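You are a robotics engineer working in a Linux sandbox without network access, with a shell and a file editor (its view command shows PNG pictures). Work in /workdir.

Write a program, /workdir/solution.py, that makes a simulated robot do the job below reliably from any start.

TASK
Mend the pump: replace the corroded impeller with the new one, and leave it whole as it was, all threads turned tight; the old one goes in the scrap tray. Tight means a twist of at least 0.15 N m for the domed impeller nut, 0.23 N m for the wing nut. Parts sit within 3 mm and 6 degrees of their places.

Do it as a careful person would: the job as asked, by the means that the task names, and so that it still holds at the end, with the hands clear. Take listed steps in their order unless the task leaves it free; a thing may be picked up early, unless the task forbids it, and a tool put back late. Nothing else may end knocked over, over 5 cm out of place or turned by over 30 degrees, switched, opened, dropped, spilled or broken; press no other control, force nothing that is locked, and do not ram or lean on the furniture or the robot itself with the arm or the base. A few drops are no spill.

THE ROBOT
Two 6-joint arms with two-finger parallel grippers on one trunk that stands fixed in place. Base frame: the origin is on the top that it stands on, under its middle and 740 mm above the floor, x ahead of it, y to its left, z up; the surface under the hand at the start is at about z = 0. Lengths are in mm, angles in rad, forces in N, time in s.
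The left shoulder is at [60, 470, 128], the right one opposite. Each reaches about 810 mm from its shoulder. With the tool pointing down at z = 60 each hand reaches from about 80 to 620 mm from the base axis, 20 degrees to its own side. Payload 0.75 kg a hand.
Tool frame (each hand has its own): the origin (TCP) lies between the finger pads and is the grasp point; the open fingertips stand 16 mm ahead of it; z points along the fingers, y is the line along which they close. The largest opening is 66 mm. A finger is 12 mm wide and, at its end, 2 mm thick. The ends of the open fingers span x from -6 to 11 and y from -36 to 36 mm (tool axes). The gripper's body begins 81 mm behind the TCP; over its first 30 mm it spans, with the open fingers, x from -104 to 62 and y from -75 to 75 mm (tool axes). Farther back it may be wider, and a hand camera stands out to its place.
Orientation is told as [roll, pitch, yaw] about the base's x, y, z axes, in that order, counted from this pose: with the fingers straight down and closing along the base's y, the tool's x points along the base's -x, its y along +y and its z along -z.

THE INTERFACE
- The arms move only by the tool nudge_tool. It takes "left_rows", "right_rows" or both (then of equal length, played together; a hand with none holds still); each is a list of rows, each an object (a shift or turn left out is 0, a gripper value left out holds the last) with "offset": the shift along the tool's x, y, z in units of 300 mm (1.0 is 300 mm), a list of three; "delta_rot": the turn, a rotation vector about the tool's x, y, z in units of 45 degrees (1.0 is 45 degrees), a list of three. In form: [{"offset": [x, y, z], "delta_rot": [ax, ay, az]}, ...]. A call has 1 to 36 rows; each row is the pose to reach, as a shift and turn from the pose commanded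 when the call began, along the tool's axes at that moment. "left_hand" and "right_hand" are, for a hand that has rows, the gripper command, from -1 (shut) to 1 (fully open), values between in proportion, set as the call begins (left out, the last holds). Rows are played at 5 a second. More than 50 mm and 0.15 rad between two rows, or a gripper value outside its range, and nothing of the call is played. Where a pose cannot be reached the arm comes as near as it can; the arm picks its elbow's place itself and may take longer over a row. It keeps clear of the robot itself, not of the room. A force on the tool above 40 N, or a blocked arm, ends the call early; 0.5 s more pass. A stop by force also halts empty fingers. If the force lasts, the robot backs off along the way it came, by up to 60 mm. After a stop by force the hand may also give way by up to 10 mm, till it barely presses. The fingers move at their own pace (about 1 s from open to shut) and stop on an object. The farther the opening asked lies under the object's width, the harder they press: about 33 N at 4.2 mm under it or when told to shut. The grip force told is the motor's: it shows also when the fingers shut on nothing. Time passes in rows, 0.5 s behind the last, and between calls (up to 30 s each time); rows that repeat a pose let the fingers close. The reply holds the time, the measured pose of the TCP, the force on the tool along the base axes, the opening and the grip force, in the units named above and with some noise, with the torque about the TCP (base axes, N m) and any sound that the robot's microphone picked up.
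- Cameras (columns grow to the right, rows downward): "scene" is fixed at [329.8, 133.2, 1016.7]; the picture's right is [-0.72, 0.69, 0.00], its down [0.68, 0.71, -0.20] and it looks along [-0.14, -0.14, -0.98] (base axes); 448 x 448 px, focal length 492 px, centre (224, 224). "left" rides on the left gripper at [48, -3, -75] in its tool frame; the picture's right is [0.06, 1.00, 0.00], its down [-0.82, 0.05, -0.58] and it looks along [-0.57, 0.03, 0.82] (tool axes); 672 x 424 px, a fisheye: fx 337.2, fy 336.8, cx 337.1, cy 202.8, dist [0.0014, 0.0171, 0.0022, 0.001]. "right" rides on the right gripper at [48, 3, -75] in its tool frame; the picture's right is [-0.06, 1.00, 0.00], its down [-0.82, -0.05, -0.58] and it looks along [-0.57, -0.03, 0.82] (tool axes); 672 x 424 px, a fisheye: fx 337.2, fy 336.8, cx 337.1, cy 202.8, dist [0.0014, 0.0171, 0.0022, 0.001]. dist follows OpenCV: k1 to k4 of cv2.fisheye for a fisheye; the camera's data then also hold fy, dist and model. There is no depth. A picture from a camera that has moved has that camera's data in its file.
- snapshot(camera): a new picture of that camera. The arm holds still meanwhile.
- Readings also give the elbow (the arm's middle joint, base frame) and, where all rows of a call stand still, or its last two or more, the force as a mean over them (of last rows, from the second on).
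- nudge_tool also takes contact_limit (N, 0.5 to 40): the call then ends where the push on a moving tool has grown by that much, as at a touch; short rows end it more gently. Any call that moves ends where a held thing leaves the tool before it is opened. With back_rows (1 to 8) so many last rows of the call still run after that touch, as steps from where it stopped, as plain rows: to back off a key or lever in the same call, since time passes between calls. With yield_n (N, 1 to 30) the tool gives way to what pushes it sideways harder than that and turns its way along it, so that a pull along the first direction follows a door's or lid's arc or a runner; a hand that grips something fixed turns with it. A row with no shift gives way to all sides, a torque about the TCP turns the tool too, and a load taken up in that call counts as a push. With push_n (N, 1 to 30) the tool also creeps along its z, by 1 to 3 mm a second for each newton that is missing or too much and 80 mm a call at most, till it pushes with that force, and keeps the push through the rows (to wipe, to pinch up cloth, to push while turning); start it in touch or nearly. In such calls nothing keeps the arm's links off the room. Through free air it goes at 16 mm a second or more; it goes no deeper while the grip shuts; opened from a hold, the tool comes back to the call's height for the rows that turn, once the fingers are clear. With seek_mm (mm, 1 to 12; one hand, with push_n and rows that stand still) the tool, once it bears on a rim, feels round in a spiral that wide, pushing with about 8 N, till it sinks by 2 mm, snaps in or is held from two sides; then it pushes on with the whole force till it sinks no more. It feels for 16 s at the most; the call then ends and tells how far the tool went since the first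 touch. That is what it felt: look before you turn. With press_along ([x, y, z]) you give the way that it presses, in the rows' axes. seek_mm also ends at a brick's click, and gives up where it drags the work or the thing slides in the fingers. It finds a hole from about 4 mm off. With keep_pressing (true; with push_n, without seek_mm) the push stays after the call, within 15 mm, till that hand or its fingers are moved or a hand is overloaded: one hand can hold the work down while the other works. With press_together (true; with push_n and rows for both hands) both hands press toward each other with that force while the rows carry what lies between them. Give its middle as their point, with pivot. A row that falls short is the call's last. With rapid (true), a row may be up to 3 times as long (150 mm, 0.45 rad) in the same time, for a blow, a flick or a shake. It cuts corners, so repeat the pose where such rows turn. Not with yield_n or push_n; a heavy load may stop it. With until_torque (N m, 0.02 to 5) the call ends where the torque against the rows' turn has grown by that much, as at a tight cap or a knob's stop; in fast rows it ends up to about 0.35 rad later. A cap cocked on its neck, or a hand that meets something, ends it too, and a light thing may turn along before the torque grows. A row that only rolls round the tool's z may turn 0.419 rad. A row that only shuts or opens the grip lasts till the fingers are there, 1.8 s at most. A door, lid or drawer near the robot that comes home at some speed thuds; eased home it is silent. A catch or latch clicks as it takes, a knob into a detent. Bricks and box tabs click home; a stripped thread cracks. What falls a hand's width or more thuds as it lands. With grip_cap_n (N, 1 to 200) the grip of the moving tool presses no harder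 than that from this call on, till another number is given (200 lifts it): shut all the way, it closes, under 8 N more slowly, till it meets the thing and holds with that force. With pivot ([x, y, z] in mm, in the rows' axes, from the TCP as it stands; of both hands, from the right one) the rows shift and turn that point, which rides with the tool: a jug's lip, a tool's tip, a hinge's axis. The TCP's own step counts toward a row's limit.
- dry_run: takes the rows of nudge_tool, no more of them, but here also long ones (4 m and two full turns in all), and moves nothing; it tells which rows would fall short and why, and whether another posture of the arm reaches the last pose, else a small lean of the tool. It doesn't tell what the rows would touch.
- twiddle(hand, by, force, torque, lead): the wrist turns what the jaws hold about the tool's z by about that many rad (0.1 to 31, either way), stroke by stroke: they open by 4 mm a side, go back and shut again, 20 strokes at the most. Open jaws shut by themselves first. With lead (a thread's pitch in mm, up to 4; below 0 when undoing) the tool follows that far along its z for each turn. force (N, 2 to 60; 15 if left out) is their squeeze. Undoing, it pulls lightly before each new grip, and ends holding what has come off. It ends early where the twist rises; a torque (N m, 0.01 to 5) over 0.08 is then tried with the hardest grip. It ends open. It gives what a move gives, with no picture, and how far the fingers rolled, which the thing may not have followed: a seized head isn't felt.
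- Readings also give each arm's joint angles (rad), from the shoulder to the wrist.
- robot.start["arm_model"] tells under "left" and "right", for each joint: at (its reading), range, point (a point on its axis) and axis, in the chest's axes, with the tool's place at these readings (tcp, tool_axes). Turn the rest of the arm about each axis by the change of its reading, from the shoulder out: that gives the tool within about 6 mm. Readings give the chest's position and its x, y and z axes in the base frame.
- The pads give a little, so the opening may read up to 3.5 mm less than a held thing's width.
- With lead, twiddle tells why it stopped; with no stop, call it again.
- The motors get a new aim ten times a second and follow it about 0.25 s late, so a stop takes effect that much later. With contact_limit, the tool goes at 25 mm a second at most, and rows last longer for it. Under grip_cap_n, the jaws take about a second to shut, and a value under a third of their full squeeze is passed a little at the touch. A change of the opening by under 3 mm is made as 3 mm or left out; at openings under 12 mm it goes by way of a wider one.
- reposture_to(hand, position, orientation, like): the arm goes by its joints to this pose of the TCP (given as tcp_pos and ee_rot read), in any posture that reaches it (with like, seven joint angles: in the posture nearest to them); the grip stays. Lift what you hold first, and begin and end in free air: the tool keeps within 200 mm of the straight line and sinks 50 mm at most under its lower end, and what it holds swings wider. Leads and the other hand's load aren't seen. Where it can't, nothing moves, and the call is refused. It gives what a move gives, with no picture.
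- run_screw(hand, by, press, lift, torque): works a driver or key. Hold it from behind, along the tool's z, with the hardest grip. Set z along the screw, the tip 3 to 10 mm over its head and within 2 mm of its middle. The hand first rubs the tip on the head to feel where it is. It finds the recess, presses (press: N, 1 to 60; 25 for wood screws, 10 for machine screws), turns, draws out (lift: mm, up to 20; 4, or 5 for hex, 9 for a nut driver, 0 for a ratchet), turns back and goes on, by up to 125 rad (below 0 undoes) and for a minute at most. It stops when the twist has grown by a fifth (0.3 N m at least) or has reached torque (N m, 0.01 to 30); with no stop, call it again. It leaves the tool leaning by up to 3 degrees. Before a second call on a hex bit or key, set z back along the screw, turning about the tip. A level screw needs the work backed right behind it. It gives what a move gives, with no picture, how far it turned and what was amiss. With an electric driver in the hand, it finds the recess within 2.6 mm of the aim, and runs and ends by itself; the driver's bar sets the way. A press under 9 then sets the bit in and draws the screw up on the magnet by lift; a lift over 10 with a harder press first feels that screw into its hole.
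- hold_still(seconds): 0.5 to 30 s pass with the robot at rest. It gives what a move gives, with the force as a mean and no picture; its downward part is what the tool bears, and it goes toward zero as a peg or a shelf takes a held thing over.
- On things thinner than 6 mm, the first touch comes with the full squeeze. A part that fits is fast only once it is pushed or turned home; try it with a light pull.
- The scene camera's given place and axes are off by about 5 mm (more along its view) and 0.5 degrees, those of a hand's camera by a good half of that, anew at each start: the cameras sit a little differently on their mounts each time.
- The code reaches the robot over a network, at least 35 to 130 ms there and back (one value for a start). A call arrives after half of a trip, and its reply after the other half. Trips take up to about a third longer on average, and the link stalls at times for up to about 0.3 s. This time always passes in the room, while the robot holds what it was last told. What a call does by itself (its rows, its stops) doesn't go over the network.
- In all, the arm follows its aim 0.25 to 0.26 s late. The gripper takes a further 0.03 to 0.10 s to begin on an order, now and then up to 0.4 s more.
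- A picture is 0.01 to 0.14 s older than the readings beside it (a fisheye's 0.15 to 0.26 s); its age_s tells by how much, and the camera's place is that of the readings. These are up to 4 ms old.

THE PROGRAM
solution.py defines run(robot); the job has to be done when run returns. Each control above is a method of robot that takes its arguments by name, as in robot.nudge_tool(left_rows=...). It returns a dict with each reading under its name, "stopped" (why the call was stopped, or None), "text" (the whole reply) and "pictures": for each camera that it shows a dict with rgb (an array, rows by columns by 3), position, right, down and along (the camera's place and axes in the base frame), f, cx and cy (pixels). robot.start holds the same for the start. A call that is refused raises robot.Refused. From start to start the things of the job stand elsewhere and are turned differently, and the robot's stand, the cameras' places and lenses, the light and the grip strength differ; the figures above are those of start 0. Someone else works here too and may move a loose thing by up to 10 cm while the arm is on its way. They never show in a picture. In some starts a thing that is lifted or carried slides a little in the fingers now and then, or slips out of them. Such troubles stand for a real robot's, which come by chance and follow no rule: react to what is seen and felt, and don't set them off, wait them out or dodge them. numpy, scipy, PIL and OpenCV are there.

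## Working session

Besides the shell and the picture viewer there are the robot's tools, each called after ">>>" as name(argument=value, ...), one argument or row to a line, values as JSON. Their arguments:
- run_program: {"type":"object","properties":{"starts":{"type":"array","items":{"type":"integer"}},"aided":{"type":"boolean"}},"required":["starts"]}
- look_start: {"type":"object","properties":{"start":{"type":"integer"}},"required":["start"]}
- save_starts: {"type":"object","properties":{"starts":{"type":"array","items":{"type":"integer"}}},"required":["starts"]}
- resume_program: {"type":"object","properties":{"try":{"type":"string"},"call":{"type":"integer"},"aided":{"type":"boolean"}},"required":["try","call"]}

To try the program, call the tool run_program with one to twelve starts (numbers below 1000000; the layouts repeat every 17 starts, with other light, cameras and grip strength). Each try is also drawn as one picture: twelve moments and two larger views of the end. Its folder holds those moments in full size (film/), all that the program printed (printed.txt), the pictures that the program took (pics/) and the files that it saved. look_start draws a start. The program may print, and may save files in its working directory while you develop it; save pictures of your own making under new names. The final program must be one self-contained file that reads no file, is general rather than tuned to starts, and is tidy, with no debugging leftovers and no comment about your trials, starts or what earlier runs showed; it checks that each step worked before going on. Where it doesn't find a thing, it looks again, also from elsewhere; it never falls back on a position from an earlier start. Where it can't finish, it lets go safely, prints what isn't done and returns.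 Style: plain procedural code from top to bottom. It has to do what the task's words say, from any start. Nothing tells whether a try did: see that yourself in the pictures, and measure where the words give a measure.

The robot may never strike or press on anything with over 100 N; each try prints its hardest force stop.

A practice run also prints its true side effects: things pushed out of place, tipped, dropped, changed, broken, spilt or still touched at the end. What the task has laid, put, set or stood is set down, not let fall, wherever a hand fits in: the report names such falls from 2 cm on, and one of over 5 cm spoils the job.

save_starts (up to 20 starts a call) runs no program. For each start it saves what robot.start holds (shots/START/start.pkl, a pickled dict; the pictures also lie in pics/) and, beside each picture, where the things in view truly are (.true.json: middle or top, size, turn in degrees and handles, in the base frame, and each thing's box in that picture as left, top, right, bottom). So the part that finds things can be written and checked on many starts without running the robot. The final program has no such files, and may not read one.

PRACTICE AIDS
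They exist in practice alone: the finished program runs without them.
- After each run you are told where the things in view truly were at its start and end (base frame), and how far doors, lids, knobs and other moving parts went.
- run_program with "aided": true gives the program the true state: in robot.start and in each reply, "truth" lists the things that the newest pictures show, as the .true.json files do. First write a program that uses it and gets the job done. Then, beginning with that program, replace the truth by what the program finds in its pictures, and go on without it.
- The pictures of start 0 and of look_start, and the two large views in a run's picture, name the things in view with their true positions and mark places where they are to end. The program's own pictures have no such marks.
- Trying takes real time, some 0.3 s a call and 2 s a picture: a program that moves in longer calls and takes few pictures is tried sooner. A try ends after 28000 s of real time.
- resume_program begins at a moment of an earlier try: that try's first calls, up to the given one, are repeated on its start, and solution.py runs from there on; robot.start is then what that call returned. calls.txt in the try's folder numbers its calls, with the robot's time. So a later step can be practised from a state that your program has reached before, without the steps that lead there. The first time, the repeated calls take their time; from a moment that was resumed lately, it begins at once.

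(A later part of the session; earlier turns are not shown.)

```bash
        if np.isfinite(cost) and all(within_reach(hand, T @ hold) and within_reach(hand, at_height(T @ hold, level(part))) for T in (source, target)):
            return hand, hold
    return None


def shut_on(part, hand):
    width = relax(hand, 5, opening=0)[hand + '_width']
    if abs(width - part.width) > 2.5:
        raise Mishap(f'the fingers closed to {width} mm instead of {part.width}')


def take_over(part, hand, T):
    """Note that the hand now carries the part, which stands at T."""
    part.hand, part.held, part.mounted = hand, inv(tool(hand)) @ T, False
    weigh_anew(hand, part)
    look(hand)


def weigh_anew(hand, part):
    """A load changes how far the arm droops and sags."""
    change = 0.008 if part is S.casing else 0.003
    S.arms[hand].doubt[1:5, 0, 0] += change ** 2
    own = 14 * HANDS.index(hand) + 6
    S.P[own:own + 2, own:own + 2] += (change / 4) ** 2 * np.eye(2)


def take(part, hand, hold):
    """Pick a part up from the bench or pull it off the pump."""
    for above in (34 if part.mounted else 55, 14):
        travel(hand, raised(where(part) @ hold, above), part.opening)
        pic = look(hand)
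        if part.mounted:
            see_pump(pic)
        elif not see_on_bench(pic, part):
            part.lost = True
            raise Mishap('it is not where it was')
    T, on_pump = where(part), part.mounted
    move(hand, T @ hold, 6)
    trim(hand, T @ hold, 0.7)
    shut_on(part, hand)
    take_over(part, hand, T)
    goal = raised(tool(hand), 50 if part is S.casing else 36)
    move(hand, goal, 4 if on_pump else 12, free=not on_pump)
    if tool(hand)[2, 3] < goal[2, 3] - 12:
        raise Mishap('it does not come away')


def press(hand, step):
    """Lower the hand in short steps, so that it never presses hard, until it goes no farther."""
    start = tool(hand)
    for _ in range(12):
        z = tool(hand)[2, 3]
        move(hand, at_height(start, z - step), 2.5, free=False)
        if tool(hand)[2, 3] > z - 0.3 * step:
            return


def release(part):
    """Let go of a part that stands on something, and draw back."""
    hand = part.hand
    relax(hand, 2)
    part.T, part.hand = levelled(where(part), part.shape), None
    relax(hand, 4, opening=part.opening)
    weigh_anew(hand, part)
    move(hand, raised(tool(hand), 32), 10)


def best_target(part, targets):
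    """Of these poses for a held part, the one that suits its hand best; None if none does."""
    points, walls = surroundings(part, targets[0]), tall_clutter()
    poses = [T @ inv(part.held) for T in targets]
    costs = [unease(part.hand, T, part, points, walls) + 0.1 * abs(wrap(heading(T) - heading(tool(part.hand)))) for T in poses]
    return next((targets[k] for k in np.argsort(costs) if np.isfinite(costs[k]) and within_reach(part.hand, poses[k])), None)


def hover(part, T, above):
    travel(part.hand, raised(T, above) @ inv(part.held))
    return look(part.hand)


def set_down(part, T):
    """Stand the held part at T, by touch, and see that it stands there."""
    hand = part.hand
    hover(part, T, 14)
    move(hand, raised(T, 4) @ inv(part.held), 6)
    press(hand, 4.5)
    if where(part)[2, 3] > T[2, 3] + 6:
        raise Mishap('something is in the way')
    release(part)
    if not see_on_bench(look(hand), part):
        part.lost = True
        raise Mishap('it does not stand where it was put')


def put_aside(part, hands):
    """Set the held part down on a free piece of bench that these hands can reach."""
    T = best_target(part, turned_any_way(free_spot(part, hands)))
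    if T is None:
        raise Failed(f'the {part.name} cannot be set down')
    pic = hover(part, T, 70)
    patch = apply(T, bulk((0, 0, part.room - 12, 0)))
    bare, shown = look_up(pic, coloured(pic, 'bare'), patch)
    if np.count_nonzero(shown & (bare == 0)) > 0.3 * np.count_nonzero(shown) + 8:
        S.clutter = np.vstack([S.clutter, patch[shown & (bare == 0)] + [0, 0, 40]])
        raise Mishap('its place on the bench is taken')
    set_down(part, T)


def fetch(part, targets, hands=HANDS):
    """Get the part into a hand that can bring it to one of the targets, by way of the bench if need be; gives that target."""
    for _ in range(4):
        if part.hand:
            skew = part.threaded and lean(part.held @ frame(R=DOWN)) > 0.07
            target = best_target(part, targets) if part.hand in hands and not (skew and targets[0][2, 3] > 60) else None
            if target is not None:
                return target
            put_aside(part, {part.hand, S.main})
        if part.lost:
            hunt(part)
        if part.mounted and part.threaded:
            unscrew(part)
            continue
        way = plan(part, targets, hands) or plan(part, turned_any_way(free_spot(part, HANDS)), HANDS)
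        if way is None:
            raise Failed(f'no hand can get at the {part.name}')
        take(part, *way)
    raise Failed(f'the {part.name} cannot be brought to its place')


def line_up(part, goal, z):
    """Bring the held part over its seat, its foot at the height z; goal(z) gives the tool's pose by what is known so far."""
    hand = part.hand
    for above in (12, 3):
        travel(hand, goal(z + above))
        if not see_pump(look(hand)) and above < 10:
            raise Mishap('the pump cannot be made out')
    move(hand, goal(z), 4)
    trim(hand, goal(z), 0.4)


# ---------------------------------------------------------------- threads

def nut_pose(part, yaw, ahead=0.0):
    return downward(apply(where(part), [0, 0, part.pinch + PAD]), yaw) @ frame([-ahead, 0, 0])


def see_wings(pic, part):
    fit = fit_near(pic, part.shape, [swung(where(part), a) for a in np.arange(0, PI, 0.18)], 12, [1.5, 1.5, 2, 0.015, 0.015, 0.1])
    if fit.score < 0.35:
        raise Mishap('its wings cannot be made out')
    return heading(fit.pose)


def sweep(part, wings=None):
    """The lower yaw of a half turn over a nut that the wrist can make, as near along its wings as may be."""
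    hand, points = S.main, obstacles(pump=False)
    ways = [(yaw, 0) for yaw in np.arange(24) * PI / 12] if wings is None else [
        (wings + k * PI + off, off) for k in (0, 1) for off in np.arange(-4, 5) * 0.06]
    options = []
    for low, off in ways:
        wound = abs(wrap(S.arms[hand].q[5] - spin(hand) * (low + PI / 2 - heading(tool(hand)))))
        room = min(clearance(downward(apply(seat(part), [0, 0, 19]), low + a), part.opening, points) for a in np.linspace(0, PI, 7))
        options.append((100 * (wound + PI / 2 > 2.95) + 0.01 * (30 - room) ** 2 + 3 * abs(off) + 0.3 * wound, low))
    return min(options)[1]


def regrip(part, low, angle, ahead=0.0):
    """Open, roll to this angle of the sweep, centre the hand on the nut if it has strayed, and shut."""
    hand = S.main
    roll(hand, wrap(heading(tool(hand)) - low - PI / 2) + PI / 2 - angle, wait=3, opening=part.opening)
    goal = nut_pose(part, low + angle, ahead)
    if norm(gap(tool(hand) @ TIP, goal @ TIP)[:3]) > 1.5:
        trim(hand, goal, 0.7)
    shut_on(part, hand)


def stroke(part, angle, step=0.39, about=0.0):
    """Turn the gripped nut along its thread; gives the twist felt at the end."""
    reply = roll(S.main, angle, PITCH, step, about=about)
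    if reply[S.main + '_width'] < 10:
        raise Mishap('the fingers slid off it')
    part.left -= angle
    return reply[S.main + '_torque'][2] * np.sign(angle)


def comes_away(hand):
    """Pull lightly: whether the gripped nut follows."""
    start = tool(hand)
    move(hand, raised(start, 3), 3, free=False)
    if tool(hand)[2, 3] > start[2, 3] + 1.6:
        return True
    relax(hand)
    return False


def unscrew(part):
    """Take a nut off its thread; it ends in the hand."""
    hand, winged = S.main, part is not S.dome
    travel(hand, raised(nut_pose(part, bearing(hand, seat(part)[:3, 3]) + 0.6), 45), part.opening)
    pic = look(hand)
    see_pump(pic)
    low = sweep(part, see_wings(pic, part) if winged else None)
    travel(hand, raised(nut_pose(part, low), 28))
    if not see_pump(look(hand)):
        raise Mishap('the pump cannot be made out')
    move(hand, nut_pose(part, low), 7)
    trim(hand, nut_pose(part, low), 0.6)
    if winged:
        shut_on(part, hand)
        stroke(part, -1.2, 0.12)
        angle = wrap(see_wings(look(hand), part) - low - 1, PI) + 1
        regrip(part, low, np.clip(angle, 0, 1.5))
        stroke(part, np.clip(angle, 0, 1.5) - PI)
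        part.left -= 1.2 - angle
    else:
        for tries in range(10):
            regrip(part, low, 0, 2.5)
            if stroke(part, -0.5, 0.15, 2.5) < 0.14 and tries:
                break
            part.left -= 0.3
    while part.left < THREAD + 8 * PI:
        regrip(part, low, 0)
        stroke(part, -PI)
        if part.left > THREAD - 1 and comes_away(hand):
            move(hand, raised(tool(hand), 10), 3, free=False)
            return take_over(part, hand, tool(hand) @ inv(grasp(part, 0, 0)))
    raise Failed(f'the {part.name} does not come off')


def run_down(part, low, step, rise):
    """Turn a nut in, in these steps near its seat, until the twist has risen by so much; gives the twist of the free thread."""
    idle, angle = [], 0.0
    while part.left > -3 * PI:
        if angle < 0.05:
            angle = PI
            regrip(part, low, angle)
        turn = min(angle, max(part.left - 0.8, step))
        twist_felt = stroke(part, turn, 0.39 if turn > step else step)
        angle -= turn
        if len(idle) > 2 and twist_felt > np.median(idle) + rise:
            if part.left > 2 * PI:
                raise Mishap('it binds before its seat')
            return np.median(idle)
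        if turn > step:
            idle.append(twist_felt)
    raise Mishap('it does not come to bear')


def tighten_dome(part, low, idle):
    """The round nut slips in the fingers, so it gets their full twist in short strokes, each from a new grip."""
    firm = 0
    for tries in range(10):
        regrip(part, low, 1.0, 2.5)
        firm += stroke(part, 0.5, 0.15, 2.5) > idle + 0.18
        if firm >= 3 and tries >= 3:
            break
    if not firm:
        print('The domed nut slips in the fingers and may not be tight enough.')


# ---------------------------------------------------------------- the job

def lay_aside(part):
    fetch(part, turned_any_way(free_spot(part, [S.main])), [S.main])
    put_aside(part, [S.main])


def scrap(part):
    if S.tray.lost:
        hunt(S.tray)
    T = fetch(part, turned_any_way(apply(S.tray.T, [0, 0, 4])))
    if not see_on_bench(hover(part, T, 110), S.tray):
        S.tray.lost = True
        raise Mishap('the tray is not where it was')
    set_down(part, upright(apply(S.tray.T, [0, 0, 4]), heading(T)))


def push_on(part):
    """Slide the impeller over its key, or the casing over its studs, down to the seat."""
    fetch(part, [seat(part)])
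    hand = part.hand
    for x, y, turn in ((0, 0, 0), (0, 0, 0), (0.7, 0, 0.06), (-0.7, 0, -0.06), (0, 0.7, -0.12), (0, -0.7, 0.12)):
        offset = upright([x, y, 0], turn if part is S.new else 0.1 * turn)
        goal = lambda z: at_height(seat(part), z) @ offset @ inv(part.held)
        line_up(part, goal, STUD_TOP + 4)
        if part is S.new:
            move(hand, goal(129), 4)
            trim(hand, goal(129), 0.4)
        press(hand, 7)
        look(hand)
        if where(part)[2, 3] < part.seat[2] + 2.5:
            break
        move(hand, at_height(tool(hand), goal(STUD_TOP + 10)[2, 3]), 4, free=False)
    else:
        put_aside(part, {hand, S.main})
        part.lost = True
        raise Mishap('it does not go down to its seat')
    release(part)
    if not back_on_pump(look(hand), part):
        part.lost = True
        raise Mishap('it does not sit on its seat')


def screw_on(part):
    """Start a nut on its thread, run it down and tighten it."""
    hand = S.main
    fetch(part, turned_any_way(seat(part)[:3, 3]), [hand])
    low = sweep(part)
    for x, y in ((0, 0), (0, 0), (0.8, 0), (-0.8, 0), (0, 0.8), (0, -0.8)):
        goal = lambda z: downward([*seat(part)[:2, 3], z], low + PI) @ frame([x, y, 0] - part.held[:3, 3])
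        line_up(part, goal, STUD_TOP + 3)
        press(hand, 5)
        if where(part)[2, 3] < STUD_TOP - 1.5:
            roll(hand, PI, PITCH, 0.2)
            relax(hand)
            if not comes_away(hand):
                break
        move(hand, raised(tool(hand), 14), 4, free=False)
    else:
        put_aside(part, [hand])
        raise Mishap('it does not catch the thread')
    part.hand, part.mounted, part.left = None, True, THREAD - PI
    if part is S.dome:
        tighten_dome(part, low, run_down(part, low, 0.4, 0.12))
    else:
        run_down(part, low, 0.12, 0.36)
    part.left = 0.0
    relax(hand, 4, opening=part.opening)
    move(hand, raised(tool(hand), 32), 10)
    if not back_on_pump(look(hand), part) or part.left > 3 * PI:
        raise Mishap('it does not sit on its seat')
    part.left = 0.0


def back_off():
    """After a mishap: open the empty hands and rise clear."""
    for hand in HANDS:
        if tool(hand)[2, 3] < level(load(hand)) - 5:
            if not load(hand):
                relax(hand, 4, opening=max(41, S.now[hand + '_width'] + 12))
            move(hand, raised(tool(hand), min(50, level(load(hand)) - tool(hand)[2, 3])), 6, free=False)


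def persist(step, *arguments):
    """Do a step, over again after each mishap."""
    for tries in range(8):
        try:
            if tries:
                back_off()
            return step(*arguments)
        except Mishap as mishap:
            print(f'Mishap: {mishap}.')
    raise Failed('it went wrong too often')


def clear_away():
    """Set down whatever is still held and take both hands out of the way."""
    for hand in HANDS:
        if load(hand):
            put_aside(load(hand), [hand])
    back_off()
    for hand in HANDS:
        travel(hand, home(hand))


def run(robot):
    wake(robot)
    list_things()
    steps = [('find the pump, the new impeller and the scrap tray', survey)]
    steps += [(f'take the {part.name} off', lay_aside, part) for part in (*S.wings, S.casing, S.dome)]
    steps += [('put the corroded impeller in the scrap tray', scrap, S.old), ('fit the new impeller', push_on, S.new),
              ('screw the domed nut on', screw_on, S.dome), ('put the casing back', push_on, S.casing)]
    steps += [('screw a wing nut on', screw_on, nut) for nut in S.wings] + [('take the hands clear', clear_away)]
    try:
        while steps:
            persist(*steps[0][1:])
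            steps.pop(0)
        print('The pump is mended.')
    except (Failed, robot.Refused) as trouble:
        print(f'Stopped: {trouble}. Not done: ' + '; '.join(step[0] for step in steps[:-1]) + '.')
        try:
            persist(clear_away)
        except (Failed, robot.Refused):
            print('The hands could not be taken clear.')
E
sed -i 's/from scipy.spatial import ConvexHull/from scipy.spatial import ConvexHull, cKDTree/' dev/core.py
cat > dev/build.sh <<'E'
#!/bin/sh
# build.sh [dbg [experiment]]
cd /workdir
cat dev/core.py dev/main.py > dev/prog.py
if [ -n "$1" ]; then cat dev/prog.py dev/dbg.py $2 > solution.py; else cp dev/prog.py solution.py; fi
E
chmod +x dev/build.sh; dev/build.sh; cd dev
cat > o2.py <<'E'
"""Offline helpers on the whole program."""
import sys, pickle, glob, time
sys.path.insert(0, '/workdir/dev')
import prog
from prog import *
np.set_printoptions(precision=2, suppress=True, linewidth=170)
def unpickle(f):
    f, out = open(f, 'rb'), []
    while True:
        try: out.append(pickle.load(f))
        except (EOFError, pickle.UnpicklingError): return out
def rundir(run): return sorted(glob.glob(f'/workdir/runs/{run}'))[0]
def pictures(run):
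    out = []
    for r in unpickle(rundir(run) + '/pics.pkl'):
        p = SimpleNamespace(**r); p.rgb = cv2.imdecode(r['jpg'], 1); p.grain = p.tints = None
        p.tones = cv2.GaussianBlur(16 * np.sqrt(p.rgb.astype(np.float32) + 4), (0, 0), 0.7)
        p.name = f'{run}:{len(out)}'; out.append(p)
    return out
def old_survey(k):
    run = f'023_start{k}' if k < 12 else f'024_start{k}'
    st = unpickle(rundir(run) + '/states.pkl')[-1][1]; vars(S).update(st)
    truth = {t['name']: t for n, name, a, r in unpickle(rundir(run) + '/replies.pkl') for t in r.get('truth', [])}
    return pictures(run), truth
def crop(pic, T, thing=None, half=22, size=300, mid=(0, 0, 0), gain=1, text=''):
    c = apply(T, mid); uv = project(pic, c)[0]; k = size / (2 * half * pic.f[0] / norm(c))
    A = np.array([[k, 0, size / 2 - k * uv[0]], [0, k, size / 2 - k * uv[1]]])
    im = cv2.warpAffine(np.ascontiguousarray(np.clip(pic.rgb[:, :, ::-1] * float(gain), 0, 255).astype(np.uint8)), A, (size, size), flags=cv2.INTER_CUBIC)
    if thing is not None:
        M = in_view(pic, T, thing)
        if len(M):
            for u, v in project(pic, apply(T, M[:, :3])) @ A[:, :2].T + A[:, 2]: cv2.circle(im, (int(round(u)), int(round(v))), 0, (0, 255, 0), -1)
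    cv2.putText(im, pic.name + ' ' + text, (2, 12), 0, .4, (255, 255, 255)); return im
def sheet(ims, cols, name='/tmp/m.png'):
    ims = list(ims) + [np.zeros_like(ims[0])] * (-len(ims) % cols)
    cv2.imwrite(name, np.vstack([np.hstack(ims[i:i + cols]) for i in range(0, len(ims), cols)]))
def draw_map(marks=(), text=''):
    im = np.full((350, 420, 3), 255, np.uint8); px = lambda p: (int(210 - p[1] * .4), int(230 - p[0] * .4))
    for p in obstacles(): cv2.circle(im, px(p), 1, (int(200 - min(p[2], 200)), 160, int(min(p[2], 255))), -1)
    for p, r in marks: cv2.circle(im, px(p), int(r * .4), (255, 0, 0), 1)
    cv2.putText(im, text, (2, 12), 0, .5, (0, 0, 0)); return im
E
cat > s5.py <<'E'
from o2 import *
ims = []
for k in map(int, sys.argv[1:]):
    pics, truth = old_survey(k); list_things(); S.robot_bulk = robot_bulk(); t0 = time.time()
    pics = pics[-1:] + pics[:-1]; learn_wood(pics); ok = find_pump(pics[1:])
    S.main = min(HANDS, key=lambda hand: norm(shoulder(hand) - pump_pose()[:3, 3]))
    t = truth['domed impeller nut']; msg = f"{k} pump {ok} {(S.x[28:30] - t['centre'][:2]).round()} {np.degrees(wrap(S.x[30] - np.radians(t['yaw']))):.1f}"
    for th in (S.tray, S.new):
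        th.lost = not find(th, pics); t = truth[th.name]
        msg += f" | {th.name} " + ('LOST' if th.lost else f"{(th.T[:2, 3] - t['centre'][:2]).round()} {np.degrees(wrap(heading(th.T) - np.radians(t['yaw']), th.period)):.0f}")
    map_bench(pics); msg += f' {time.time() - t0:.1f}s'; t0 = time.time()
    S.new.T = upright([*S.new.T[:2, 3]] + [0], np.radians(truth['new impeller']['yaw']))
    marks = []
    for part in (*S.wings, S.casing, S.dome):
        p = free_spot(part, [S.main])
        if part is S.casing: w = plan(part, turned_any_way(p), [S.main]); msg += f' casing {w and round(np.degrees(heading(w[1])))}'
        part.T, part.mounted = upright(p), False; marks.append((p, part.room))
    for part, T in ((S.old, turned_any_way(apply(S.tray.T, [0, 0, 4]))), (S.new, [seat(S.new)])):
        w = plan(part, T, HANDS); msg += f" {part.name[:3]} {w and (w[0], round(lean(w[1] @ frame(R=DOWN)), 2))}"
        if part is S.old: part.mounted, part.T = False, T[0]
    print(msg, f'{time.time() - t0:.1f}s', flush=True); ims.append(draw_map(marks, f'{k} {S.main}'))
sheet(ims, 3 if len(ims) < 10 else 5, f'/tmp/m{sys.argv[1]}.png')
E
(OMP_NUM_THREADS=1 python3 s5.py 0 1 2 3 4 5 6 7 8 & OMP_NUM_THREADS=1 python3 s5.py 9 10 11 12 13 14 15 16; wait) 2>&1 | sort -n
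```

```text
                                                          ~~~~~~~~~~~~~~~~~~~~~~~~~~~~~~~~~^~~~~~
                                                          ~~~~~~~~~~~~~~~~~~~~~~~~~~~~~~~~~^~~~~~
                             ~~~~^^^^^^^^^^^^^^^^^^^^^^^^^^^^^^^^^^^
                             ~~~~^^^^^^^^^^^^^^^^^^^^^^^^^^^^^^^^^^^
                  ~~~~~~~~~~~~^^^^^^^^^^^^^^
                  ~~~~~~~~~~~~^^^^^^^^^^^^^^
    here, there = surroundings(part, source), surroundings(part, targets[0])
    here, there = surroundings(part, source), surroundings(part, targets[0])
    if part is S.casing: w = plan(part, turned_any_way(p), [S.main]); msg += f' casing {w and round(np.degrees(heading(w[1])))}'
    if part is S.casing: w = plan(part, turned_any_way(p), [S.main]); msg += f' casing {w and round(np.degrees(heading(w[1])))}'
    return np.vstack([S.robot_bulk, S.clutter, *placed] + [apply(pump_pose(), MOTOR_BULK)] * pump)
    return np.vstack([S.robot_bulk, S.clutter, *placed] + [apply(pump_pose(), MOTOR_BULK)] * pump)
    return obstacles(part, pump=T[2, 3] < 60)
    return obstacles(part, pump=T[2, 3] < 60)
  File "/workdir/dev/prog.py", line 1114, in surroundings
  File "/workdir/dev/prog.py", line 1114, in surroundings
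  File "/workdir/dev/prog.py", line 1120, in plan
  File "/workdir/dev/prog.py", line 1120, in plan
  File "/workdir/dev/prog.py", line 919, in obstacles
  File "/workdir/dev/prog.py", line 919, in obstacles
  File "/workdir/dev/s5.py", line 16, in <module>
  File "/workdir/dev/s5.py", line 16, in <module>
Traceback (most recent call last):
Traceback (most recent call last):
TypeError: can't multiply sequence by non-int of type 'numpy.bool'
TypeError: can't multiply sequence by non-int of type 'numpy.bool'
```

```bash
cd /workdir/dev; sed -i 's/\] + \[apply(pump_pose(), MOTOR_BULK)\] \* pump)/] + ([apply(pump_pose(), MOTOR_BULK)] if pump else []))/' main.py; ./build.sh; (OMP_NUM_THREADS=1 python3 s5.py 0 1 2 3 4 5 6 7 8 & OMP_NUM_THREADS=1 python3 s5.py 9 10 11 12 13 14 15 16; wait) 2>&1 | sort -n; python3 -c "
import cv2,numpy as np
a,b=cv2.imread('/tmp/m0.png'),cv2.imread('/tmp/m9.png'); cv2.imwrite('/tmp/m.png',cv2.resize(np.hstack([a,b]),None,fx=.75,fy=.75,interpolation=cv2.INTER_AREA))"
```

```text
0 pump True [-5. -1.] 0.4 | scrap tray [-9.  2.] 1 | new impeller [-3.  6.] -5 6.6s casing -90 cor ('left', np.float64(0.36)) new ('right', np.float64(0.0)) 1.3s
1 pump True [-1. -2.] 0.8 | scrap tray [2. 3.] 0 | new impeller [ 1. -3.] -4 6.6s casing 90 cor ('right', np.float64(0.36)) new ('right', np.float64(0.36)) 1.6s
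2 pump True [5. 3.] -1.6 | scrap tray [13.  7.] -2 | new impeller [-7. -8.] -4 8.0s casing -90 cor ('left', np.float64(0.2)) new ('left', np.float64(0.2)) 2.5s
3 pump True [3. 3.] -0.6 | scrap tray [-2.  2.] -1 | new impeller [-1.  3.] -5 7.4s casing 90 cor ('right', np.float64(0.36)) new ('right', np.float64(0.36)) 1.7s
4 pump True [ 3. -2.] 0.9 | scrap tray [10. -5.] 1 | new impeller [ 5. -4.] 10 8.9s casing 90 cor ('right', np.float64(0.36)) new ('right', np.float64(0.36)) 1.6s
5 pump True [6. 3.] -1.9 | scrap tray [-1. -5.] 2 | new impeller [-5.  7.] -6 9.2s casing 90 cor ('right', np.float64(0.36)) new ('right', np.float64(0.36)) 1.5s
6 pump True [1. 5.] -0.3 | scrap tray [-0.  4.] -0 | new impeller [-7.  2.] -5 7.4s casing 90 cor ('right', np.float64(0.36)) new ('right', np.float64(0.36)) 1.8s
7 pump True [0. 2.] -2.5 | scrap tray [-11.  -1.] -1 | new impeller [-10.  13.] -10 7.5s casing 90 cor ('right', np.float64(0.36)) new ('right', np.float64(0.36)) 1.6s
8 pump True [-1. -1.] 0.6 | scrap tray [ 3. -4.] 1 | new impeller [ 3. -1.] 3 7.5s casing -90 cor ('right', np.float64(0.36)) new ('right', np.float64(0.2)) 1.4s
9 pump True [ 4. -2.] 0.0 | scrap tray [-11.   6.] 0 | new impeller [-1. -9.] -2 6.6s casing -90 cor ('left', np.float64(0.36)) new ('right', np.float64(0.2)) 1.5s
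10 pump True [-0. -2.] 0.5 | scrap tray [ 1. -7.] 0 | new impeller [14.  2.] -3 7.2s casing 90 cor ('right', np.float64(0.36)) new ('left', np.float64(0.0)) 1.2s
11 pump True [ 4. -5.] 0.5 | scrap tray [ 3. -2.] 0 | new impeller [1. 2.] -4 6.7s casing -90 cor ('left', np.float64(0.2)) new ('left', np.float64(0.36)) 2.2s
12 pump True [-0. -6.] 2.3 | scrap tray [-8. -7.] 3 | new impeller [-11.  -1.] -2 6.8s casing -90 cor ('left', np.float64(0.2)) new ('left', np.float64(0.2)) 2.1s
13 pump True [10. -3.] 0.4 | scrap tray [12. -5.] -1 | new impeller [ 8. -2.] -1 8.4s casing 90 cor ('right', np.float64(0.36)) new ('left', np.float64(0.0)) 1.8s
14 pump True [-4. -3.] 0.5 | scrap tray [-2. -7.] 0 | new impeller [-3. -5.] -4 8.3s casing 90 cor ('right', np.float64(0.0)) new ('right', np.float64(0.0)) 2.3s
15 pump True [0. 2.] -0.3 | scrap tray [-2.  4.] 0 | new impeller [-0.  1.] 7 6.8s casing 90 cor ('right', np.float64(0.36)) new ('right', np.float64(0.36)) 1.5s
16 pump True [-3.  2.] -0.6 | scrap tray [-1.  6.] -0 | new impeller [ 2. -4.] -5 7.6s casing -90 cor ('left', np.float64(0.36)) new ('left', np.float64(0.36)) 1.6s
```

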